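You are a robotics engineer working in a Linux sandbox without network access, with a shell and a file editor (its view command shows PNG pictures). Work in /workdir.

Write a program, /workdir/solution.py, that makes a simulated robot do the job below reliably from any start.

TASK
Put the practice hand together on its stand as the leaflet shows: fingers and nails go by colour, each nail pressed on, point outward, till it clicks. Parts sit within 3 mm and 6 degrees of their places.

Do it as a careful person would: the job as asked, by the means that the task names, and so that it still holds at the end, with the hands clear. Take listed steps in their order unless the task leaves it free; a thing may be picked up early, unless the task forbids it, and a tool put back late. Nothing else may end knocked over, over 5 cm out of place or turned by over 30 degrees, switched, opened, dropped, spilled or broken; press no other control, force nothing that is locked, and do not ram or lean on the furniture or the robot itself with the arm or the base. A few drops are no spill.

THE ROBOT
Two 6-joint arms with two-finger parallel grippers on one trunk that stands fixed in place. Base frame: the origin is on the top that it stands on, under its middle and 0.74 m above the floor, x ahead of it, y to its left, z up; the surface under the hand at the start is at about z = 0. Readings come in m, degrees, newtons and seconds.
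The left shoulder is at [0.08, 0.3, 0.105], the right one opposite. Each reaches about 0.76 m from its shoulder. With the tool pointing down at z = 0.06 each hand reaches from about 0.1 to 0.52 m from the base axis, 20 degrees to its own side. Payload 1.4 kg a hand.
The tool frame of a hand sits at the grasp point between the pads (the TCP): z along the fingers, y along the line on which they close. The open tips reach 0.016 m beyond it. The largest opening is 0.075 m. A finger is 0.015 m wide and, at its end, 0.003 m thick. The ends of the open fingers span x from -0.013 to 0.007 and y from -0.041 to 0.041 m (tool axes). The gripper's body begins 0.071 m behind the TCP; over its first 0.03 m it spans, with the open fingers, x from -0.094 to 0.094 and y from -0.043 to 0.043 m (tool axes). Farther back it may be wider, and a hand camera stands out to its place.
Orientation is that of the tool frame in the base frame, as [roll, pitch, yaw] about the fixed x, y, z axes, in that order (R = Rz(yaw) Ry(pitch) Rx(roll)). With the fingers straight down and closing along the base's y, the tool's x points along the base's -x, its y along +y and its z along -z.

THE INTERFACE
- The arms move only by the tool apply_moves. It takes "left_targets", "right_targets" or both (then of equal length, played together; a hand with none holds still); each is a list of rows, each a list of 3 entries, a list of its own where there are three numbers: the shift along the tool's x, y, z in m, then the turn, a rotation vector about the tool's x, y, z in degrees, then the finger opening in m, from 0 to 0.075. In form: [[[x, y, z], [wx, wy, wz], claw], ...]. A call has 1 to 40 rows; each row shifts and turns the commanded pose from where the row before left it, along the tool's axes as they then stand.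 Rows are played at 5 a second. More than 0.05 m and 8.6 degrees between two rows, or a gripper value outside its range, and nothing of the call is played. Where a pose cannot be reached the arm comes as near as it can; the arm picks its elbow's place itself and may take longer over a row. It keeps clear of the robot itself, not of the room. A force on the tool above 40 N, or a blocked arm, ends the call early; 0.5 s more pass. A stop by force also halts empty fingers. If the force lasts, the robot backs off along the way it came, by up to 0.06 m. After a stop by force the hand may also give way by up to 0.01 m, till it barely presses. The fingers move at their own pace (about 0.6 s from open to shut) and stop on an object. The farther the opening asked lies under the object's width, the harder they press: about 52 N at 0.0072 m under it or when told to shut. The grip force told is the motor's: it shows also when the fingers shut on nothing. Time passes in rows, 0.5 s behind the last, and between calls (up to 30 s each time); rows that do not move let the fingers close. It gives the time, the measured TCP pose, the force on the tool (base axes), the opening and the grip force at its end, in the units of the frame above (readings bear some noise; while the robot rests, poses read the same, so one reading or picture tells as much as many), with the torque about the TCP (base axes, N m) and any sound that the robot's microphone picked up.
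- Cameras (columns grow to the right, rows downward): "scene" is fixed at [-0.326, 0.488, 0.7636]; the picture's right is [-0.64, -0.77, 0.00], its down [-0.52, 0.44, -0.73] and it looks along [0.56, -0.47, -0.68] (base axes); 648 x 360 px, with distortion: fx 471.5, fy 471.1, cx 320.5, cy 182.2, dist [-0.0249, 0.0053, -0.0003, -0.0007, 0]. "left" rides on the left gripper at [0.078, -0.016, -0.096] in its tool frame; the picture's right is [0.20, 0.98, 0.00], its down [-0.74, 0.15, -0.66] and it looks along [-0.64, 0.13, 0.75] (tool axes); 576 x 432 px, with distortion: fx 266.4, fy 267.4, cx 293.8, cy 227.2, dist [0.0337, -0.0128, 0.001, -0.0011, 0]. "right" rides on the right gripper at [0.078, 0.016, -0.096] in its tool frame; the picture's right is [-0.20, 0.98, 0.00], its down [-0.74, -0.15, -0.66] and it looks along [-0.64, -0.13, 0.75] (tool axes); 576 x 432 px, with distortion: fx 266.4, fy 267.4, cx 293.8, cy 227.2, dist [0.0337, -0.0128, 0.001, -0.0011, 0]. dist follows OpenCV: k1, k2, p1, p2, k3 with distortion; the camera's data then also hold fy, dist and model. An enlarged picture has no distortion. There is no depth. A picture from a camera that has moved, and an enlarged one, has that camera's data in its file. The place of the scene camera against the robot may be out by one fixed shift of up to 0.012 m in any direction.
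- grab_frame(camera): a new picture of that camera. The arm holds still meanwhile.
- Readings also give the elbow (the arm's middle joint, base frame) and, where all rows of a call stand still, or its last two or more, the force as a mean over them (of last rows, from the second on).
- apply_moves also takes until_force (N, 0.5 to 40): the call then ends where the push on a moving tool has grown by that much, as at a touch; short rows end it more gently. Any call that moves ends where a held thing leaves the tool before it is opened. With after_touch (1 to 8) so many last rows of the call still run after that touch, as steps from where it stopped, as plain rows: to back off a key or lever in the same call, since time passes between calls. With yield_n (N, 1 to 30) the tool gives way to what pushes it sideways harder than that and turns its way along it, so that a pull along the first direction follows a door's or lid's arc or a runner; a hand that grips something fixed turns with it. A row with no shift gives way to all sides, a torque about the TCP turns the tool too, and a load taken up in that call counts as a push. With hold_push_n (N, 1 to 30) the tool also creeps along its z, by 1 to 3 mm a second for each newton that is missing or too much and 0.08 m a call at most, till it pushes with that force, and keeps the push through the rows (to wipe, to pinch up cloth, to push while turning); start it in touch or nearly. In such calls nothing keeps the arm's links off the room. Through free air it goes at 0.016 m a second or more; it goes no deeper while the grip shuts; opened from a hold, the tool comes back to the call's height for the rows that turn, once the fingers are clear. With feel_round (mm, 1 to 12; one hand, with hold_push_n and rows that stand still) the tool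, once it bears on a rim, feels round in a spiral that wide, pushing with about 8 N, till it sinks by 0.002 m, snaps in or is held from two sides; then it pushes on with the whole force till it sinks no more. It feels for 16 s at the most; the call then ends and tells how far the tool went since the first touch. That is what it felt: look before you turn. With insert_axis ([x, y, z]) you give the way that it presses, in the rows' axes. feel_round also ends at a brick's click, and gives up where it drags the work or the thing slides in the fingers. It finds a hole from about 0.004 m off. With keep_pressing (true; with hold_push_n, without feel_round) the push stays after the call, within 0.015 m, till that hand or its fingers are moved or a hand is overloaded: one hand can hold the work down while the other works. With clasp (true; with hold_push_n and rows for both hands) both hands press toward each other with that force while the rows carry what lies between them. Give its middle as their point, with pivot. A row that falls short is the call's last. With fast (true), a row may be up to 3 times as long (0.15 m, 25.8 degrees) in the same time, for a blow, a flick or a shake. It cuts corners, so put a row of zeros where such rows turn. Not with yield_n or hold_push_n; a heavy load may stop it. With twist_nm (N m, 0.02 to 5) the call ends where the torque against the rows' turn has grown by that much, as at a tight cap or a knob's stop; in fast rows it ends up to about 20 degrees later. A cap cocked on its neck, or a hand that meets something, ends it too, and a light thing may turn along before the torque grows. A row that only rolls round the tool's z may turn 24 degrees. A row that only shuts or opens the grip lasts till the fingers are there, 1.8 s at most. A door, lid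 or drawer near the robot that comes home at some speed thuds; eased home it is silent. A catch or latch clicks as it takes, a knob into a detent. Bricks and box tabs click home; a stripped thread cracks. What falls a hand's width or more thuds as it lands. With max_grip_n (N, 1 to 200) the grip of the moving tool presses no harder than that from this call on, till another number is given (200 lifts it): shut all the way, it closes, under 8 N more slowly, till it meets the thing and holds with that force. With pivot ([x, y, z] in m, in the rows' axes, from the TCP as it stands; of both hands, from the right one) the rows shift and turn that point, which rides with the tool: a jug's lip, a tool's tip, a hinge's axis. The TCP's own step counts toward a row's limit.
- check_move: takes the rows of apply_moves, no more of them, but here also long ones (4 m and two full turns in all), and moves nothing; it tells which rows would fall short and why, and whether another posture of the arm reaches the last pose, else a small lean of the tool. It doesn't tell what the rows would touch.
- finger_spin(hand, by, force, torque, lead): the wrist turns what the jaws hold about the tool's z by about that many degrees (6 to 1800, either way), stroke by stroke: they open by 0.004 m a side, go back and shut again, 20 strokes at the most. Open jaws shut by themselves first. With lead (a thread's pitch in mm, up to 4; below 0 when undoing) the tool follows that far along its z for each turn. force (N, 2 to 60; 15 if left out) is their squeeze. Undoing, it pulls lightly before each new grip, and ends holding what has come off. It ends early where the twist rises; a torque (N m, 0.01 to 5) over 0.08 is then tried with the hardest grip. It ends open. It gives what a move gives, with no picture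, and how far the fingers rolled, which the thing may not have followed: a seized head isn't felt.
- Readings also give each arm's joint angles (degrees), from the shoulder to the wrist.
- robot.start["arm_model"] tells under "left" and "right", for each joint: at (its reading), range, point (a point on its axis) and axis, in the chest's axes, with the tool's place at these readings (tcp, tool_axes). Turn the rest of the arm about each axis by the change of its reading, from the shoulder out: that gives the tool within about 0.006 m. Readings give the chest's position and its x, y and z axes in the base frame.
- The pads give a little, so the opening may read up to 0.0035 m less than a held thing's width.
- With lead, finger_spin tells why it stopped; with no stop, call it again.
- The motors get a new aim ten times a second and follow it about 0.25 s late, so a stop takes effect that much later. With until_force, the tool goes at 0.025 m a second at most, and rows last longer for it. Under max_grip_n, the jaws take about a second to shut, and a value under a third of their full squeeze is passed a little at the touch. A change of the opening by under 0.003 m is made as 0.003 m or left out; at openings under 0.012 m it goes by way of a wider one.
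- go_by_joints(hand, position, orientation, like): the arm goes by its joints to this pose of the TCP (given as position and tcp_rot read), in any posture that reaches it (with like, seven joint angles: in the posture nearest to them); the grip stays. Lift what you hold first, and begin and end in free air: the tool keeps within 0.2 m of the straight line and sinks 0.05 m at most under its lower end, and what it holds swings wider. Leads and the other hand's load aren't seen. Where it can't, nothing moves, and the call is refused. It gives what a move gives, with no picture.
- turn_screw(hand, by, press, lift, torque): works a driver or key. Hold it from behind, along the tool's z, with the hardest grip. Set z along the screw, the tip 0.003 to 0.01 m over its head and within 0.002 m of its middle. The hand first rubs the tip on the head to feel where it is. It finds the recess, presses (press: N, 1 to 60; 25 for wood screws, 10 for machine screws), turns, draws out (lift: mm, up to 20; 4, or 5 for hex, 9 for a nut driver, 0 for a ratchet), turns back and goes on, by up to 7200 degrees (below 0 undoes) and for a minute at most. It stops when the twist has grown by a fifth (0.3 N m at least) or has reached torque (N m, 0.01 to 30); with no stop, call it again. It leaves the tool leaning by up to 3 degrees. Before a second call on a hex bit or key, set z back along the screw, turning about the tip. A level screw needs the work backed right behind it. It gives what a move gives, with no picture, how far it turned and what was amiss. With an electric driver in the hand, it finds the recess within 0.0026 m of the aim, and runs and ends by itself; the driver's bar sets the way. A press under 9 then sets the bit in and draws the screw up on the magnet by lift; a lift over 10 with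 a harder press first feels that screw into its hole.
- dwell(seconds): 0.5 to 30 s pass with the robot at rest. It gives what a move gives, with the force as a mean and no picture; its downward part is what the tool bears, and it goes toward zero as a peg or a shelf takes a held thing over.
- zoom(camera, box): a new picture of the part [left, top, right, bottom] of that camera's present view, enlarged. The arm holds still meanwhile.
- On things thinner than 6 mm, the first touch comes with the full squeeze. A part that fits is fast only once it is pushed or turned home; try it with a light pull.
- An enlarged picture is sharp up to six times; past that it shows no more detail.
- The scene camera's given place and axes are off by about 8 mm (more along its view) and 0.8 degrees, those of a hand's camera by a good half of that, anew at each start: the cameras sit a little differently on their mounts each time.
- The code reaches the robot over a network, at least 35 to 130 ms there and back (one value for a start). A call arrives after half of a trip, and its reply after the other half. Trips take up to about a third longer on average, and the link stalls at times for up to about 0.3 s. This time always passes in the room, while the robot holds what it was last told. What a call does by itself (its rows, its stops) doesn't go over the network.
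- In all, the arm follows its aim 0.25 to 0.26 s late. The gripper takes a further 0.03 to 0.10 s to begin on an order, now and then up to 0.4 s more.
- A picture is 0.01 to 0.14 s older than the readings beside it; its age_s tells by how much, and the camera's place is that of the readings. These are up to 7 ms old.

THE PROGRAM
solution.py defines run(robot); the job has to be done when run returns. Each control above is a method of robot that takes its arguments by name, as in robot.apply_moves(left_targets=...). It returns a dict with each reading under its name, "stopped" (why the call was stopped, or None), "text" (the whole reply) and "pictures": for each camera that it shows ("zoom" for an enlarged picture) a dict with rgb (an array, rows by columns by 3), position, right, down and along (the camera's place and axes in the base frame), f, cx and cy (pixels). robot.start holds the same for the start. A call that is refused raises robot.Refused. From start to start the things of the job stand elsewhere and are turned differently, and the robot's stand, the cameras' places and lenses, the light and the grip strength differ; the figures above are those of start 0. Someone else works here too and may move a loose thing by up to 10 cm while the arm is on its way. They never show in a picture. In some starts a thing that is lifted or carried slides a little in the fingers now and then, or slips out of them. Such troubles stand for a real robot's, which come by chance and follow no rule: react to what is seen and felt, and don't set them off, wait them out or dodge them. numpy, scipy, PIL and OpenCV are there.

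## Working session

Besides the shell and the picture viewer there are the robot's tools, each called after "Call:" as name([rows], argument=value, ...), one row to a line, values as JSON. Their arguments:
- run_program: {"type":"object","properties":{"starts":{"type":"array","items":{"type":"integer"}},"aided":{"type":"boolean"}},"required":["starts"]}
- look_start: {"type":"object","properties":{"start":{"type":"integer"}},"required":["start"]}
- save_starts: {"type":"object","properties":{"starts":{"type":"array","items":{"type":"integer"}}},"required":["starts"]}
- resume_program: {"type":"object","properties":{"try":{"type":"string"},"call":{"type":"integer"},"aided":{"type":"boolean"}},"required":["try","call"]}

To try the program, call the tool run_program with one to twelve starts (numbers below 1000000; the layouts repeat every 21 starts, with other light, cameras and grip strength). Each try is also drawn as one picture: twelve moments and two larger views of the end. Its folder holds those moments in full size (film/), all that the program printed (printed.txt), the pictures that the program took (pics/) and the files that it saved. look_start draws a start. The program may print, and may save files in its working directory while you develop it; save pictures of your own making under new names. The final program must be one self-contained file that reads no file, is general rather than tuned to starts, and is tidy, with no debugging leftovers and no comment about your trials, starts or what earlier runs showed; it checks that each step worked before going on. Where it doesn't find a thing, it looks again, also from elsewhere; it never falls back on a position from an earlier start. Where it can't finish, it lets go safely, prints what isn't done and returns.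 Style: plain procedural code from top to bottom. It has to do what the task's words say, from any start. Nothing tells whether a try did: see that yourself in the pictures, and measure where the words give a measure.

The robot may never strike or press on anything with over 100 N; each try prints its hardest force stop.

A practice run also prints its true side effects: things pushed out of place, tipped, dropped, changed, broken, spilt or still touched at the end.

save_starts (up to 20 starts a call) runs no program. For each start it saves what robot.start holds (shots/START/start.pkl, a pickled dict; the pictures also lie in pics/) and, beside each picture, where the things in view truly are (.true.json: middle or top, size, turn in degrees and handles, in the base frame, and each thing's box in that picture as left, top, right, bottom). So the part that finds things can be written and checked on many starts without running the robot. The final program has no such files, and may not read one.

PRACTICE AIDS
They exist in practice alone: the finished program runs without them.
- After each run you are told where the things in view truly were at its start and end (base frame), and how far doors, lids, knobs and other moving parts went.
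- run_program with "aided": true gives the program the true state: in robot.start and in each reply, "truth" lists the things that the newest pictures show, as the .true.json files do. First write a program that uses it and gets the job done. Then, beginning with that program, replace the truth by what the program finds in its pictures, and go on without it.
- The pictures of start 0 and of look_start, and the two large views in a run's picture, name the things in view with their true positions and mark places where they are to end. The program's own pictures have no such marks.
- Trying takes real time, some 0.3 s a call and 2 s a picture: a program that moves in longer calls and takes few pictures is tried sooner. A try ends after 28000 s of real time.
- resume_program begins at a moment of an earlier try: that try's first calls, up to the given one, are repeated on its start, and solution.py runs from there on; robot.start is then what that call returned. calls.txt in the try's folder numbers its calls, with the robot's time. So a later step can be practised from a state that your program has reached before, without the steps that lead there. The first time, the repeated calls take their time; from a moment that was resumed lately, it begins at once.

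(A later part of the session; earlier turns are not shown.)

```bash
cd /workdir && cat src/80_planning.py src/85_handling.py
```

```text
# ---------------------------------------------------------------- choosing grasps
# Few grasps reach both where a part lies and its seat. Where none does, the part is put down on a
# free spot and taken anew, by either hand. Costs count in such steps.

STANDOFF = 0.06
PAD = np.array([1.1, 0, 9.5]) * MM
# By kind: the part's width, its weight and the jaws' squeeze in N; how far it is lifted, how high it
# hovers before it is seated, how far it may then be rolled, the point of it that goes in first,
# and how closely its seat holds it.
HANDLING = {
    "palm": Record(width=0.046, weight=1.4, squeeze=30, rise=0.03, hover=0.0235, roll=6 * DEG, key=(0, 0, 0),
                   fit=certainty(0.6, 0.6, 0.15, 0.15, 0.15, 1)),
    "finger": Record(width=0.017, weight=0.1, squeeze=30, rise=0.03, hover=0.025, roll=16 * DEG, key=(0, 0, 0),
                     fit=certainty(0.7, 0.7, 0.15, 0.3, 0.5, np.inf)),
    "nail": Record(width=0.015, weight=0.0, squeeze=50, rise=0.024, hover=0.0093, roll=4 * DEG,
                   key=(0, TAB_MIDDLE * MM, -TAB_DEPTH * MM), fit=certainty(0.5, 0.7, 2, 3, 3, 4))}


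def opening_for(width):
    return 1.28 * width + 7 * MM


def jaw_poses(turns, tilts, leans, width):
    """Tool poses round a thing of some width at the origin, with the jaws' lowest corner level with it.

    A tilt is about the closing line and lifts the camera; a lean is across it and lifts one jaw.
    """
    depth = 6 * MM * (np.cos(tilts) + np.abs(np.sin(tilts)))
    height = np.abs(np.sin(leans)) * width / 2
    return shift(z=height) @ spin(Z, turns) @ spin(X, leans) @ shift(z=depth) @ DOWN @ spin(Y, tilts) @ shift(*-PAD)


def grasps_of(body):
    """Tool poses in a part's frame that take it across its width, and what each costs for its lean."""
    if body.kind == "palm":
        places, most_tilt, most_lean = (-45, -54, -62), 36, 0
    elif body.kind == "finger":
        places, most_tilt, most_lean = (0.55 * SLOT_PLACES[body.colour] + 3,), 36, 32
    else:
        places, most_tilt, most_lean = (-2.5,), 54, 32
    places, turns, tilts, leans = combinations(places, (-90, 90), np.arange(-most_tilt, most_tilt + 1, 9),
                                               np.arange(-most_lean, most_lean + 1, 8))
    floors = np.minimum(0.6 - 0.2 * np.abs(leans), -0.8) - np.abs(tilts) / 45 if body.kind == "nail" else 2.5
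    tools = shift(0, places * MM, floors * MM) @ jaw_poses(turns * DEG, tilts * DEG, leans * DEG, HANDLING[body.kind].width)
    gripper = carry(tools, np.vstack([jaw_points(HANDLING[body.kind].width + 5 * MM), GRIPPER_POINTS]))
    fits = (gap_to_solids(body.shape.solids, gripper) > 0).all(-1) | (body.kind != "palm")
    costs = (leans / (11 if body.kind == "nail" else 20)) ** 2 + np.abs(places - places[0]) / 60
    return Record(tools=tools[fits], costs=costs[fits])


def strain(room, arm, body, tools, reserve=0.0):
    """What it costs an arm to work on a part at tool poses: endless where it is out of reach or blocked."""
    flat, handling = tools.reshape(-1, 4, 4), HANDLING[body.kind]
    q = readings_for(arm, np.stack([flat, raised(flat, handling.rise)]))
    spare = joint_room(q).min(0) + reserve
    gaps, opening = np.full((2, len(flat)), -1.0), arm.gape if arm.load is body else opening_for(handling.width)
    for index in np.array_split(np.flatnonzero(spare > 0), len(flat) // 4000 + 1):
        gaps[:, index] = clearance(room, arm, q[0, index], opening) + reserve / DEG * MM
    costs = np.exp(-np.abs(spare) / (3 * DEG)) + 0.5 * np.exp(-np.abs(gaps[0]) / (1.5 * MM)) + (gaps[1] < 0)
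    costs += 0.3 * ((np.arcsin(flat[:, Z, X]) - 8 * DEG) / (40 * DEG)) ** 4
    return np.where(gaps[0] > 0, costs, np.inf).reshape(tools.shape[:-2])


def seat_of(body):
    return place_of(body.parent) @ body.seat


def seats_for(body):
    """The seat on the parent, also rolled a little either way, and what each roll costs."""
    handling, shares = HANDLING[body.kind], np.linspace(-1, 1, 5)
    key = shift(*handling.key)
    return body.seat @ key @ spin(Y, shares * handling.roll) @ inverse(key), 1.2 * shares ** 2


def seat_costs(room, arm, body, grasps, reserve=0.0):
    """What it costs an arm to seat a part that it holds by any of some grasps (seats x grasps)."""
    seats, costs = seats_for(body)
    tools = (place_of(body.parent) @ seats)[:, None] @ grasps
    tilts, leans = np.arcsin(grasps[:, Z, X]), np.arcsin(grasps[:, Z, Y])
    fussiness = 1.2 if body.kind == "nail" else 0.3
    costs = costs[:, None] + fussiness * (((tilts - 5 * DEG) / (28 * DEG)) ** 2 + (leans / (20 * DEG)) ** 4)
    blind = grasps[:, Y, X] * (-1 if body.kind == "palm" else 1) > 0
    return costs + 0.4 * blind + strain(room, arm, body, tools, reserve)


def family_of(job, body):
    """A body and all that sits on it."""
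    return [body] + [each for part in job.things if part.parent is body and part.seated for each in family_of(job, part)]


def free_spots(job, room, body, count):
    """Poses in which a part could lie on bare table, well away from all else."""
    crowded = cv2.dilate((room.heights > 0).astype(np.uint8), disc(0.016 / FINE)[1])
    crowded |= cv2.distanceTransform(job.table.astype(np.uint8), cv2.DIST_L2, 5) * FINE < 0.05
    crowded |= cv2.distanceTransform((room.heights < 0.04).astype(np.uint8), cv2.DIST_L2, 5) * FINE < 0.07
    places = map_points(FINE)[crowded == 0]
    places = places[np.min([length(places - arm.foot) for arm in job.arms], 0) < 0.55]
    places = places[job.random.integers(len(places), size=6 * count)]
    spots = shift(*places.T) @ spin(Z, job.random.uniform(-np.pi, np.pi, len(places))) @ rests_of(body)[0]
    return spots[crowded[cells_of(carry(spots, body.shape.points), FINE)].max(-1) == 0][:count]


def plan_for(job, body):
    """What it costs to finish a part from each grasp of each arm, and from each of some free spots."""
    grasps, family = grasps_of(body), family_of(job, body)
    room, seat_room = survey_room(job, family), survey_room(job, family + [body.parent] * (body.kind == "nail"))
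    spots = free_spots(job, room, body, 60000 // len(grasps.tools))[:600]
    held = np.array([seat_costs(seat_room, arm, body, grasps.tools).min(0) for arm in job.arms])
    at_spots = np.stack([strain(room, arm, body, spots[:, None] @ grasps.tools) for arm in job.arms], 1)
    for _ in range(3):
        lying = np.sort((at_spots + grasps.costs + held).reshape(len(spots), -1), 1)[:, :2].mean(1) + 1
        held = np.minimum(held, (at_spots + lying[:, None, None]).min(0))
    return Record(room=room, seat_room=seat_room, grasps=grasps.tools, spots=spots, held=held + grasps.costs, lying=lying)


def ways_down(plan, body):
    """Poses in which a held part could be put down, as it usually lies or else rolled, and what each then costs."""
    rolls = np.arange(-165, 181, 15) if body.kind != "palm" else np.zeros(0)
    rolled = spin(Y, rolls * DEG)
    rests = np.vstack([rests_of(body)[:1], raised(rolled, -carry(rolled, body.shape.corners)[..., Z].min(-1))])
    poses = (plan.spots @ inverse(rests[0]))[:, None] @ rests
    costs = np.minimum(plan.lying, 50 * length(plan.spots[:, :3, 3]))[:, None] + np.r_[0, 1.5 + np.abs(rolls) / 5]
    return poses.reshape(-1, 4, 4), costs.ravel()


def best_hold(job, body):
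    """The arm and the grasp that work best on a part at its seat."""
    grasps, room = grasps_of(body), survey_room(job, family_of(job, body) + [body.parent] * (body.kind == "nail"))
    costs = np.array([seat_costs(room, arm, body, grasps.tools, JOINT_RESERVE / 2)[2] + grasps.costs for arm in job.arms])
    return cheapest(job, costs, grasps.tools)


def cheapest(job, costs, grasps):
    """The arm and grasp with the least cost; after setbacks, chance has a growing say."""
    costs = costs + 0.3 * job.setbacks * job.random.uniform(size=costs.shape)
    which, grasp = np.unravel_index(costs.argmin(), costs.shape)
    if not np.isfinite(costs[which, grasp]):
        raise Setback("neither arm can reach")
    return job.arms[which], grasps[grasp]


# ---------------------------------------------------------------- handling

def reaches(arm, tool):
    return joint_room(readings_for(arm, tool)) > -JOINT_RESERVE / 2


def above(arm, tool, height):
    """A pose straight above a tool pose, or one drawn back from there where the arm cannot reach that."""
    ways = [raised(tool @ shift(z=-share * height), (1 - 0.7 * share) * height) for share in (0, 0.35, 0.7, 1)]
    return next((way for way in ways if reaches(arm, way)), tool)


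def come_over(job, arm, body, tool):
    """Travel to above a tool pose for a part."""
    park(job, other_arm(job, arm))
    low = above(arm, tool, HANDLING[body.kind].rise)
    travel(job, arm, path_through(arm, [above(arm, low, 0.025)])[0])


def rise(job, arm, height):
    glide(job, arm, above(arm, tool_pose(arm), height), 0.008)


def expect(job, arm, body):
    """Look at a thing that the next move depends on, if it should show."""
    if len(marks_in_view(job, arm.camera, body).points) >= 12 and not look_at(job, arm.camera, body):
        body.seen = False
        raise Setback(f"the {body.name} is not where it was")


def check_load(job, arm):
    """Measure how a part lies in the jaws, where it may have slid or swung. If that fails, it is to be put down."""
    body = arm.load
    for slide in (1, 4):
        loosen(job, body, slide * spread(0.8, 0.05, 0.8, 0.6, 3, 0.3), PAD)
        if look_at(job, arm.camera, body, least_match=0.6 + 0.025 * slide):
            return True
    arm.misses += 50
    return False


def shut_on(job, arm, body, least, most, squeeze):
    """Shut the jaws on a part, and see that they stop within a range of openings."""
    arm.gape = arm.grip
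    set_opening(job, arm, 0.0, squeeze)
    say('shut', arm.opening * 1000, tr(body))
    if not least < arm.opening < most:
        body.seen = False
        raise Setback(f"the jaws missed the {body.name}")
    arm.width, arm.misses, body.seated, body.clicked = arm.opening, 0, False, False
    attach(job, body, arm, spread(0.8, 0.5, 0.8, 6, 3, 3))


def square_up(body, site):
    """Take in that the pads have turned and shifted a part until a site of it lies evenly between them."""
    across = (body.pose @ site)[:3, Y]
    turn = np.cross(across, (0, np.sign(across[Y]), 0))
    body.pose = nudged(shift(*PAD), np.r_[0, 0, 0, turn]) @ shift(*-PAD) @ body.pose
    body.pose = shift(y=-(body.pose @ site)[Y, 3]) @ body.pose


def take_hold(job, arm, body, width):
    """Take a part across its middle, where it is about so wide."""
    shut_on(job, arm, body, 0.7 * width - 2 * MM, width + 4 * MM, HANDLING[body.kind].squeeze)
    middle = carry(inverse(body.pose), [PAD])[0] * (0, 1, 0) + middle_of(body) * (0, 0, 1)
    body.pose = shift(y=-carry(body.pose, [middle])[0, Y]) @ body.pose
    if body.kind == "palm":
        square_up(body, shift(*middle) @ spin(Z, np.pi / 2))
        body.shape = palm_shape(arm.opening / MM)


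def reach_down(job, arm, body, grasp, opening, short):
    """Bring the jaws by eye to a pose in a part's frame. Over a short last stretch they may touch it."""
    arm.grip, job.handled = opening, job.handled + 1
    come_over(job, arm, body, body.pose @ grasp)
    expect(job, arm, body)
    glide(job, arm, above(arm, body.pose @ grasp, HANDLING[body.kind].rise))
    look_at(job, arm.camera, body)
    glide(job, arm, raised(body.pose @ grasp, short + MM), 0.006)
    home_in(job, arm, PAD, carry(body.pose @ grasp, [PAD])[0], 0.5 * MM if short or body.kind == "nail" else MM, short)
    if short:
        sink(job, arm, short)


def pick(job, arm, body, grasp, width):
    reach_down(job, arm, body, grasp, opening_for(width), 0)
    take_hold(job, arm, body, width)
    rise(job, arm, HANDLING[body.kind].rise)
    check_load(job, arm)


def let_go(job, arm):
    """Open the jaws, rise clear of the part and see how it lies."""
    body = arm.load
    set_opening(job, arm, min(arm.width + (0.02 if body.kind == "palm" else 0.009), arm.gape))
    detach(job, arm, np.zeros(6))
    loosen(job, body, spread(1, 1, 2, 4, 4, 3), spot_at(arm, PAD))
    review(job, arm, body)


def review(job, arm, body):
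    """Rise clear of a part that was worked on, and look at it."""
    rise(job, arm, HANDLING[body.kind].rise)
    set_opening(job, arm, max(arm.grip, 0.05))
    body.seen = look_at(job, arm.camera, body)
    if body.seen:
        body.seated = in_seat(body)
        say('review', body.name, mmdeg(offset_of(body)), toff(body))
        settle(job, body)


def put_down(job, arm, spot):
    body = arm.load
    come_over(job, arm, body, spot @ inverse(body.pose))
    check_load(job, arm)
    glide(job, arm, raised(spot @ inverse(body.pose), 0.015))
    lower_load(job, arm)


def lower_load(job, arm):
    """Set the load down on whatever lies straight below it."""
    def room_below():
        points = np.vstack([corners_of(arm.load), carry(tool_pose(arm), jaw_points(arm.opening))])
        return (points[:, Z] - heights[cells_of(points, FINE)]).min()

    heights = survey_room(job).heights
    glide(job, arm, raised(tool_pose(arm), 4 * MM - room_below()), 0.006)
    sink(job, arm, room_below() + MM)
    let_go(job, arm)


def share_in_view(job, arm, q, body):
    """What share of a body's marks, the sharp ones counting most, an arm's camera would see at joint angles."""
    present, arm.q = arm.q, q
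    line = marks_in_view(job, arm.camera, body)
    arm.q = present
    return np.sum(line.noise ** -2.0) / sum(part.count * part.noise ** -2 for part in body.shape.marks)


def approach_seat(job, arm, seat):
    """Come over a seat, on the way looking at its parent from a place where the load does not hide it."""
    body = arm.load
    park(job, other_arm(job, arm))
    loosen(job, body.parent, spread(0.7, 0.7, 0, 0, 0, 0.4))
    steps = job.random.uniform(-1, 1, (400, 6)) * spread(110, 110, 20, 15, 15, 20) * np.linspace(0, 1, 400)[:, None] ** 0.6
    q = readings_for(arm, raised(nudged(place_of(body.parent) @ seat @ inverse(body.pose), steps), 0.05))
    usable = joint_room(q) > 0
    usable[usable] = travel_gaps(job, survey_room(job), arm, q[usable])[0] > 0.012
    tried = np.flatnonzero(usable)[::usable.sum() // 50 + 1]
    if len(tried):
        shares = np.array([share_in_view(job, arm, q[k], body.parent) for k in tried])
        best = tried[np.argmax(np.sqrt(np.minimum(shares, 0.5)) - 2 * length(steps[tried, :3]) - 0.2 * length(steps[tried, 3:]))]
        say('peek', body.name, '%.2f' % shares[0], 'best %.0f' % (1000 * length(steps[best, :3])), '%.2f' % shares[tried == best][0])
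        travel(job, arm, q[best])
        expect(job, arm, body.parent)
    come_over(job, arm, body, place_of(body.parent) @ seat @ inverse(body.pose))


def aim_at_seat(job, arm, seat):
    """Bring the held part from above its parent to just over a seat on it, by eye."""
    body = arm.load
    handling = HANDLING[body.kind]

    def goal():
        return place_of(body.parent) @ seat

    glide(job, arm, raised(goal() @ inverse(body.pose), handling.rise))
    if not check_load(job, arm):
        raise Setback(f"the {body.name} has shifted in the jaws")
    look_at(job, arm.camera, body.parent)
    glide(job, arm, raised(goal() @ inverse(body.pose), handling.hover + MM), 0.006)
    for again in (True, False):
        key, drop = carry(body.pose, [handling.key])[0], 3.5 * MM
        home_in(job, arm, key, carry(raised(goal(), handling.hover - drop), [handling.key])[0], 0.25 * MM, drop)
        if again:
            look_at(job, arm.camera, body.parent)
    return key


def offset_of(body):
    """How far a part is shifted and turned from its seat, in the seat's axes."""
    key = shift(*HANDLING[body.kind].key)
    return step_between(key, inverse(seat_of(body)) @ place_of(body) @ key)


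def in_seat(body):
    if body.parent is None or body.parent.pose is None:
        return False
    offset = offset_of(body)
    highest = 5 * MM if body.kind == "nail" and not body.clicked else 6.5 * MM
    return length(offset[:2]) < 4 * MM and offset[Z] < highest and length(offset[3:5]) < 14 * DEG


def set_in(job, arm, seat):
    """Lower the held palm onto its pins, or the held finger into its socket; where it sticks, try a little aside."""
    body = arm.load
    inward = 0.7 * (body.kind == "finger")
    for across, along in ((0, 0), (0, -1.8), (0, 1.8), (1.8, 0), (-1.8, 0), (0, -3.6)):
        key = aim_at_seat(job, arm, seat @ shift(across * MM, (along - inward) * MM))
        sink(job, arm, 8 * MM)
        glide(job, arm, raised(place_of(body.parent) @ seat @ inverse(body.pose), -MM), 0.003, free=False)
        press(job, arm, key, (3, 6))
        if body.kind == "finger":
            loosen(job, body, spread(1, 0.1, 1, 1, 5, 1), PAD)
            look_at(job, arm.camera, body)
        say('set in', across, along, mmdeg(offset_of(body)), toff(body))
        if offset_of(body)[Z] < 8 * MM:
            let_go(job, arm)
            return
        loosen(job, body.parent, spread(1, 1, 0, 0, 0, 0.5))
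        glide(job, arm, raised(place_of(body.parent) @ seat @ inverse(body.pose), HANDLING[body.kind].rise), 0.006, free=False)
    raise Setback(f"the {body.name} did not go in")


def press_on(job, arm, seat):
    """Press the held nail's tab into its finger's slot, trying a little to each side if it stands on the rim."""
    body = arm.load
    for across, along in ((0, 0), (0, 0), (0.7, 0), (-0.7, 0), (0, 0.8), (0, -0.8)):
        key = aim_at_seat(job, arm, shift(across * MM, along * MM) @ seat)
        sink(job, arm, offset_of(body)[Z] - TAB_DEPTH * MM + MM)
        say('before', mmdeg(offset_of(body)), toff(body))
        if length(offset_of(body)[:2]) > 1.3 * MM + np.hypot(across, along) * MM and not body.clicked:
            continue
        press(job, arm, key, (3, 6, 10, 14, 18, 22))
        say('pressed', across, along, body.clicked, mmdeg(offset_of(body)), toff(body))
        if not body.clicked and in_seat(body) and offset_of(body)[Z] < 4.3 * MM:
            press(job, arm, key, (10, 20, 26, 30, 34))
            say('harder', body.clicked, mmdeg(offset_of(body)), toff(body))
        if body.clicked or in_seat(body) and offset_of(body)[Z] < 4.3 * MM:
            let_go(job, arm)
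            return
        loosen(job, body.parent, spread(0.2, 0.2, 0.1, 0.3, 0.3, 0.5))
    raise Setback(f"the {body.name} did not go in")


def press_home(job, body):
    """Push a nail that stands in its slot down until it clicks, with a corner of the shut jaws right over its tab."""
    arm, grasp = best_hold(job, body)
    if abs(grasp[Z, X]) < 0.1:
        grasp = grasp @ spin(Y, 7 * DEG)
    ends = carry(grasp, jaw_points(0.0))
    corner = ends[ends[:, Z] < ends[:, Z].min() + 0.3 * MM].mean(0)
    grasp = shift(*np.array([0, TAB_MIDDLE, NAIL_TOP - 1]) * MM - corner) @ grasp
    reach_down(job, arm, body, grasp, 0.0, 4 * MM)
    press(job, arm, TIP, (2, 5, 10, 15, 20, 24, 28, 32, 35))
    loosen(job, body, spread(0.5, 0.5, 3, 3, 3, 1))
    loosen(job, body.parent, spread(0.2, 0.2, 0.1, 0.3, 0.3, 1))
    review(job, arm, body)


def straighten(job, body):
    """Swivel a finger in its socket until it points the way it should."""
    arm, grasp = best_hold(job, body)
    reach_down(job, arm, body, grasp, opening_for(HANDLING["finger"].width), 0)
    look_at(job, arm.camera, body.parent)
    take_hold(job, arm, body, HANDLING["finger"].width)
    check_load(job, arm)
    glide(job, arm, seat_of(body) @ inverse(body.pose), 0.003, free=False)
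    home_in(job, arm, PAD, carry(seat_of(body) @ inverse(body.pose), [PAD])[0], 0.5 * MM)
    let_go(job, arm)


def deliver(job, plan, arm):
    """Seat the held part, or else put it down where a better grasp can take it."""
    body = arm.load
    grasp = inverse(body.pose)
    seating = seat_costs(plan.seat_room, arm, body, grasp[None], JOINT_RESERVE / 2)[:, 0]
    spots, resting = ways_down(plan, body)
    resting += strain(plan.room, arm, body, spots @ grasp, JOINT_RESERVE / 2) + 2 * length(spots[:, :3, 3] - place_of(body)[:3, 3])
    say('deliver', euler(grasp), 'seat', seating.min().round(1), 'rest', resting.min().round(1), euler(spots[resting.argmin()])[[0, 1, 4, 5]])
    if not np.isfinite(min(seating.min() + arm.misses, resting.min())):
        lower_load(job, arm)
    elif resting.min() < seating.min() + 2 * arm.misses:
        put_down(job, arm, spots[resting.argmin()])
    else:
        seat = seats_for(body)[0][seating.argmin()]
        arm.misses += 1
        approach_seat(job, arm, seat)
        (press_on if body.kind == "nail" else set_in)(job, arm, seat)
```

```bash
cd /workdir && cat src/86_helping.py src/90_job.py src/95_run.py
```

```text
# ---------------------------------------------------------------- parts that lie badly

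def tab_grasps():
    """Tool poses that take a nail that lies on its back by its tab, and what each costs."""
    turns, tilts, leans = combinations((-90, 90), np.arange(-27, 28, 9), (-8, 0, 8))
    tools = shift(0, TAB_MIDDLE * MM, -MM) @ spin(Y, np.pi) @ jaw_poses(turns * DEG, tilts * DEG, leans * DEG, 0.01)
    return tools, (tilts / 20) ** 2 + (leans / 16) ** 2


def meeting(job, plan, giver, taker):
    """Where a held nail can change hands, low over the table, and the grasp by which it is then taken."""
    body, count = giver.load, 30000
    places = job.random.uniform((0.2, -0.12, 0.04), (0.5, 0.12, 0.12), (count, 3))
    poses = nudged(shift(*places.T), np.c_[0 * places, Rotation.random(count, random_state=job.random).as_rotvec()])
    q = readings_for(giver, poses @ np.array([inverse(body.pose), inverse(body.pose) @ shift(z=-STANDOFF)])[:, None])
    usable = joint_room(q).min(0) > 6 * DEG
    usable[usable] = clearance(plan.room, giver, q[0, usable], 0.01, wide=True)[1] > 0.025
    poses = poses[usable]
    facing = (body.pose @ plan.grasps)[:, Z, Z]
    suits = (facing < np.cos(125 * DEG)) & (np.abs(plan.grasps[:, Z, Y]) < 0.01)
    grasps, costs = plan.grasps[suits], plan.held[job.arms.index(taker)][suits] + 2 * facing[suits]
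    q = readings_for(taker, poses[:, None] @ np.array([grasps, grasps @ shift(z=-STANDOFF)])[:, None])
    usable = joint_room(q).min(0) > 6 * DEG
    usable[usable] = clearance(plan.room, taker, q[0, usable], 0.025, wide=True)[1] > 0.025
    costs = np.where(usable, costs + 25 * poses[:, None, Z, 3], np.inf)
    if not np.isfinite(costs).any():
        raise Setback("the hands cannot meet")
    pose, grasp = np.unravel_index(costs.argmin(), costs.shape)
    return poses[pose], grasps[grasp]


def hand_over(job, plan, giver):
    """Hand a nail that is held by its tab to the other arm, which takes it as usual."""
    body, taker = giver.load, other_arm(job, giver)
    pose, grasp = meeting(job, plan, giver, taker)
    travel(job, giver, readings_for(giver, pose @ inverse(body.pose)))
    check_load(job, giver)
    taker.grip = opening_for(HANDLING["nail"].width)
    travel(job, taker, readings_for(taker, place_of(body) @ grasp @ shift(z=-STANDOFF)))
    for back in (0.025, 0.001):
        expect(job, taker, body)
        glide(job, taker, place_of(body) @ grasp @ shift(z=-back), 0.006)
    look_at(job, taker.camera, body)
    home_in(job, taker, PAD, carry(place_of(body) @ grasp, [PAD])[0], 0.5 * MM)
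    take_hold(job, taker, body, HANDLING["nail"].width)
    giver.load = None
    set_opening(job, giver, opening_for(TAB_WIDTH * MM))
    glide(job, giver, tool_pose(giver) @ shift(z=-STANDOFF), 0.006)
    check_load(job, taker)


PINCH_DROP = 0.013


def pinch_sites(body):
    """Frames in a part, with y across two sides that face away from each other; its width, and the most slant, at each."""
    across, upright = spin(Z, np.pi / 2), spin(X, np.pi / 2)
    if body.kind == "palm":
        sites = [((x, y, 12), spin(Z, (angle + 90) * DEG), width, 55 if width < 10 else 35) for x, y, angle, width in PALM_PINCHES]
    elif body.kind == "finger":
        sites = [((0, share * SLOT_PLACES[body.colour], 7.7), turn, width, 35)
                 for share in (0.5, 0.7) for turn, width in ((across, 17), (upright, 15.4))]
    else:
        sites = [((0, 0, 1.5), np.eye(4), 27.7, 35), ((0, -2.5, 1), across, 15.3, 15),
                 ((0, TAB_MIDDLE, -3), across, TAB_WIDTH, 20), ((0, TAB_MIDDLE, 0.3), upright, 12.2, 15)]
    frames = [shift(*np.array(place) * MM) @ turn @ spin(Z, half) for place, turn, _, _ in sites for half in (0, np.pi)]
    widths, limits = np.repeat([site[2:] for site in sites], 2, 0).T
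    return np.array(frames), widths * MM, limits * DEG


def gap_to_part(body, points):
    """How far points lie outside a part, where the palm's sockets and their slots count as outside."""
    gaps = gap_to_solids(body.shape.solids, points)
    for colour in COLOURS if body.kind == "palm" else ():
        x, y, _ = np.moveaxis(carry(inverse(seat_on_palm(colour)), points), -1, 0)
        gaps = np.max([gaps, SOCKET_RADIUS * MM - np.hypot(x, y), np.minimum(SOCKET_MOUTH * MM / 2 - np.abs(x), y)], 0)
    return gaps


def pinch_merits(room, arm, body, tools, widths, openings, slants, limits):
    """The least of the margins by which pinches can be made, in mm or degrees; tools are in the part's frame."""
    q = readings_for(arm, np.array([body.pose, raised(body.pose, PINCH_DROP)])[:, None, None] @ tools)
    merits = joint_room(q).min(0) / DEG - 100
    usable = merits > -100
    tools, openings = tools[usable], openings[usable]
    widths, slants, limits = (each[usable] for each in np.broadcast_arrays(widths, slants, limits))
    bites = carry(tools, PAD + np.multiply.outer(widths / 2 - 2.5 * MM, [(0, -1, 0), (0, 1, 0)]))
    openings = np.array([openings, widths / np.cos(slants) + 7 * MM])
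    jaws = carry(tools, jaw_points(openings))
    higher_tip = np.max([carry(body.pose, jaw)[..., Z].min(-1) for jaw in np.split(jaws[0], 2, 1)], 0)
    margins = np.array([merits[usable] + 100, clearance(room, arm, q[0, usable], openings[0])[0] / MM + 1,
                        gap_to_part(body, jaws).min((0, 2)) / MM, 0.5 - gap_to_part(body, bites).max(-1) / MM,
                        (0.8 * corners_of(body)[:, Z].max() - higher_tip) / MM, (limits - slants) / (10 * DEG)])
    merits[usable] = -np.log(np.exp(-np.maximum(margins, -80)).sum(0))
    return merits


def best_pinch(job, room, arm, body):
    """Search every site for its best pinch, by keeping the better ones of many and varying them."""
    sites, widths, limits = (each[:, None] for each in pinch_sites(body))
    low, high = np.array([(-10 * MM, -6 * MM, -0.8, -0.8, -np.pi, 7 * MM), (10 * MM, 6 * MM, 0.8, 0.8, np.pi, 16 * MM)])
    trials = job.random.uniform(low, high, (len(sites), 1500, 6))
    for share in np.geomspace(0.15, 0.01, 12):
        along, up, turns, leans, tilts, spare = np.moveaxis(trials, -1, 0)
        slants = np.hypot(turns, leans)
        openings = np.minimum(widths / np.cos(slants) + spare, WIDE_OPEN)
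        tools = sites @ shift(along, 0, up) @ spin(Z, turns) @ spin(X, leans) @ spin(Y, tilts + np.pi) @ shift(*-PAD)
        merits = pinch_merits(room, arm, body, tools, widths, openings, slants, limits)
        kept = np.take_along_axis(trials, np.argsort(-merits)[:, :12, None], 1)
        steps = job.random.normal(0, share, (len(sites), 240, 6)) * np.minimum(high - low, 1.2)
        trials = np.hstack([kept, np.clip(np.repeat(kept, 20, 1) + steps, low, high)])
    best = np.unravel_index(merits.argmax(), merits.shape)
    return Record(arm=arm, merit=merits[best], site=sites[best[0], 0], grasp=tools[best], opening=openings[best])


def pinch(job, plan, body):
    """Pick up a part that no usual grasp reaches by any piece of it, just to put it down elsewhere."""
    best = max((best_pinch(job, plan.room, arm, body) for arm in job.arms), key=lambda each: each.merit)
    say('pinch', best.arm.side, 'merit %.1f opening %.0f' % (best.merit, best.opening * 1000), euler(best.grasp), carry(best.grasp, [PAD]) * 1000)
    if best.merit < -1:
        raise Setback(f"the {body.name} is out of reach")
    arm = best.arm
    reach_down(job, arm, body, best.grasp, best.opening, PINCH_DROP if body.kind == "palm" else 0)
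    say('down', mmdeg(step_between(body.pose @ best.grasp, tool_pose(arm))), tr(body))
    if spot_at(arm, PAD)[Z] - carry(body.pose @ best.grasp, [PAD])[0, Z] > 4 * MM:
        raise Setback(f"the jaws stand on the {body.name}")
    shut_on(job, arm, body, 2 * MM, best.opening, 50 if body.kind == "palm" else 25)
    square_up(body, best.site)
    arm.misses = 50
    rise(job, arm, HANDLING[body.kind].rise)
    check_load(job, arm)
    say('lifted', tr(body), best.arm.opening * 1000)

# ---------------------------------------------------------------- the job

def new_camera(job, name):
    picture = job.robot.start["pictures"][name]
    camera = new_body(job, name, "camera")
    camera.focal, camera.centre = picture["f"], np.array([picture["cx"], picture["cy"]])
    camera.size = np.array(picture["rgb"].shape[1::-1], float)
    camera.nominal, camera.gains, camera.brightness = picture_pose(picture), np.ones(3, np.float32), 0.55
    return camera


def add_arm(job, side, foot):
    start = job.robot.start
    read, base = read_pose(start, side), shift(*foot, SHOULDER_HEIGHT)
    opening = float(np.clip(start[side + "_opening"], 0, WIDE_OPEN))
    q = joints_for(base, read)
    arm = Record(side=side, foot=np.r_[foot, 0], base=base, q=q, aim=q, lead=USUAL_LEAD, band=FRICTION_BAND, adrift=True,
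                 play=np.zeros(6), errors=np.r_[np.zeros(12), USUAL_FOOTING], opening=opening, grip=opening,
                 slots=claim_slots(job, np.r_[BIAS_SPREAD, SLACK_SPREAD, FOOTING_SPREAD]), load=None, width=0.0, gape=opening, misses=0,
                 angles=start[side + "_joint angles"])
    job.arms.append(arm)
    arm.jaws = new_body(job, side + " jaws", "jaws")
    assume(job, arm.jaws, np.eye(4), np.zeros(6), arm)
    learn(job, job.trunk, arm.jaws, read, certainty(2.5, 2.5, 2.5, np.inf, np.inf, np.inf))
    arm.camera = new_camera(job, side)
    arm.camera.nominal = inverse(read) @ arm.camera.nominal
    assume(job, arm.camera, arm.camera.nominal, spread(5, 5, 5, 0.4, 0.4, 0.4), arm)


def new_job(robot):
    job = Record(robot=robot, covariance=np.zeros((0, 0)), bodies=[], arms=[], time=0.0, setbacks=0, handled=0,
                 random=np.random.default_rng(0))
    job.trunk = new_body(job, "trunk", "trunk", trunk_shape())
    job.trunk.pose = np.eye(4)
    add_arm(job, "left", (0.06, 0.3))
    add_arm(job, "right", (0.06, -0.3))
    job.scene = new_camera(job, "scene")
    assume(job, job.scene, job.scene.nominal, spread(10, 10, 10, 0.7, 0.7, 0.7))
    job.leaflet = new_body(job, "leaflet", "leaflet", leaflet_shape())
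    job.stand = new_body(job, "stand", "stand", stand_shape())
    job.holder = new_body(job, "tip holder", "holder", holder_shape())
    job.palm = new_body(job, "palm", "palm", palm_shape())
    job.fingers = [new_body(job, colour + " finger", "finger", finger_shape(colour), colour) for colour in COLOURS]
    job.nails = [new_body(job, colour + " nail", "nail", nail_shape(colour), colour) for colour in COLOURS]
    job.palm.parent, job.palm.seat = job.stand, seat_on_stand()
    for finger, nail in zip(job.fingers, job.nails):
        finger.parent, finger.seat = job.palm, seat_on_palm(finger.colour)
        nail.parent, nail.seat = finger, seat_on_finger(nail.colour)
    job.part, job.parts = job.palm, [job.palm] + job.fingers + job.nails
    job.things = [job.leaflet, job.stand, job.holder] + job.parts
    job.table = hull_map(np.array([arm.foot for arm in job.arms]), 0.03)
    map_free_space(job)
    return job


# ---------------------------------------------------------------- the steps

STEP_TIME = 600
JOB_TIME = 2400


def advance(job, body):
    """Take the next step with a part. True once it is seen in its place."""
    if not any(body is each for each in job.things):
        return True
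    job.part = body
    for each in (body.parent, body):
        if not each.seen and not each.hand:
            find(job, each)
    offset = offset_of(body)
    body.seated = in_seat(body) and not body.hand
    say('advance', body.name, mmdeg(offset), 'seated', body.seated, 'clicked', body.clicked, tr(body))
    if not body.seated:
        move(job, body)
    elif body.kind == "nail":
        (merge_nail if body.clicked else press_home)(job, body)
    elif offset[Z] > 3 * MM:
        move(job, body)
    elif body.kind == "finger" and abs(offset[5]) > 2 * DEG:
        straighten(job, body)
    else:
        return True
    return False


def merge_nail(job, nail):
    """From its click on, a nail is seen and handled as a part of its finger."""
    nail.parent.shape = finger_shape(nail.colour, inverse(nail.parent.pose) @ nail.pose)
    nail.pose, job.things = None, [body for body in job.things if body is not nail]


def take_up(job, plan, body):
    """Pick up a part in the way that suits how it lies."""
    grasps, costs, width = plan.grasps, plan.held, HANDLING[body.kind].width
    if body.kind == "nail" and body.pose[Z, Z] < -0.5:
        (grasps, costs), width = tab_grasps(), TAB_WIDTH * MM
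    costs = costs + np.array([strain(plan.room, arm, body, body.pose @ grasps) for arm in job.arms])
    if body.kind == "nail" and abs(body.pose[Z, X]) > 0.45 or not np.isfinite(costs).any():
        pinch(job, plan, body)
    else:
        arm, grasp = cheapest(job, costs, grasps)
        say('pick', arm.side, euler(grasp), 'cost %.1f' % costs.min())
        pick(job, arm, body, grasp, width)


def move(job, body):
    plan = plan_for(job, body)
    if not body.hand:
        take_up(job, plan, body)
    if body.kind == "nail" and body.pose[Z, Z] > 0.5 and body.hand.width < 2 * TAB_WIDTH * MM and body.hand.misses < 3:
        body.hand.misses += 1
        hand_over(job, plan, body.hand)
    deliver(job, plan, body.hand)


def recover(job):
    """Free the hands from whatever they touch."""
    for arm in job.arms:
        if arm.load is not None and (arm.load.clicked or in_seat(arm.load)):
            let_go(job, arm)
        elif tool_pose(arm)[Z, 3] < 0.08:
            if arm.load is None and arm.grip == 0:
                set_opening(job, arm, arm.opening + 8 * MM)
            rise(job, arm, 0.03)


def persist(job, step, subject, tries):
    """Repeat a step until it reports that it is done, freeing the hands after each setback."""
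    job.setbacks, troubled, end = 0, False, job.time + STEP_TIME
    for _ in range(tries):
        if job.time > end:
            break
        try:
            if troubled:
                troubled = False
                recover(job)
            if step(job, subject):
                return True
        except (Setback, job.robot.Refused) as setback:
            print(f"Setback: {setback}.")
            say('SETBACK', setback)
            job.setbacks, troubled = job.setbacks + 1, True
    return False


def wake(job, arm):
    """Draw an arm in without swinging it, find where its camera sits, and lift it above all that may stand about."""
    renew_aim(job, arm)
    pass_through(job, arm, [np.r_[arm.q[0], LOOKOUT[1:]]])
    calibrate_camera(job, arm)
    pass_through(job, arm, [np.r_[arm.q[0], PERCH[1:]], parking(arm)])
    return True


def take_stock(job, things):
    """Look about until all things have been glimpsed. The leaflet is the one that the arms must know of."""
    return any(all(body.pose is not None for body in things) for _ in search(job, None)) or job.leaflet.pose is not None


def learn_arm(job, arm):
    """Learn an arm's errors by looking at the same things in several postures, first from afar."""
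    landmarks = [body for body in [job.stand, job.palm] + job.fingers if body.pose is not None]
    nearest = sorted(landmarks, key=lambda body: abs(length(body.pose[:3, 3] - arm.foot) - 0.33))[:3]
    used = []
    park(job, other_arm(job, arm))
    for body, distance in zip(nearest + nearest, (0.33, 0.26, 0.22, 0.22, 0.22)):
        direction = take_vantage(job, arm, corners_of(body), distance, used)
        if direction is not None:
            used.append(direction)
            survey(job, wide_view(job, arm.camera, 1))
            look_at(job, arm.camera, body)
    return True


def check_hand(job, parts):
    """Look over the parts on the stand from two sides. What does not show in its place counts as unseen."""
    used, unseen = [], list(parts)
    for body in parts:
        loosen(job, body, spread(0.5, 0.5, 0.5, 0.5, 0.5, 1.5))
    for _ in range(2):
        camera = go_to_look(job, np.vstack([corners_of(body) for body in parts]), 0.22, used, 55 * DEG)
        for body in parts:
            if look_at(job, camera, body):
                unseen = [each for each in unseen if each is not body]
    for body in unseen:
        body.seen = False
    return True


def clear_away(job, arm):
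    if arm.load is not None:
        plan = plan_for(job, arm.load)
        arm.misses = np.inf
        deliver(job, plan, arm)
    park(job, arm)
    return True


def assemble(job):
    """Put each part in its place in the leaflet's order. Returns those that are."""
    done = []
    for body in job.parts:
        if body is job.palm or any(body.parent is each for each in done):
            if persist(job, advance, body, 24 if job.time < JOB_TIME else 1):
                done.append(body)
                say('DONE', body.name, toff(body))
            else:
                say('FAILED', body.name, toff(body))
                for arm in job.arms:
                    persist(job, clear_away, arm, 3)
            checkpoint(job)
    return done


def run(robot):
    job, done = new_job(robot), []
    if all(persist(job, wake, arm, 3) for arm in job.arms) and persist(job, take_stock, job.things, 2):
        for arm in job.arms:
            persist(job, learn_arm, arm, 2)
        checkpoint(job)
        for _ in range(4):
            handled = job.handled
            done = assemble(job)
            if not done or job.handled == handled or job.time > JOB_TIME:
                break
            persist(job, check_hand, [body for body in done if body.pose is not None], 2)
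    for arm in job.arms:
        persist(job, clear_away, arm, 3)
    missing = [body.name for body in job.parts if not any(body is each for each in done)]
    print("Not in place: " + ", ".join(missing) + "." if missing else "The hand is together.")
```

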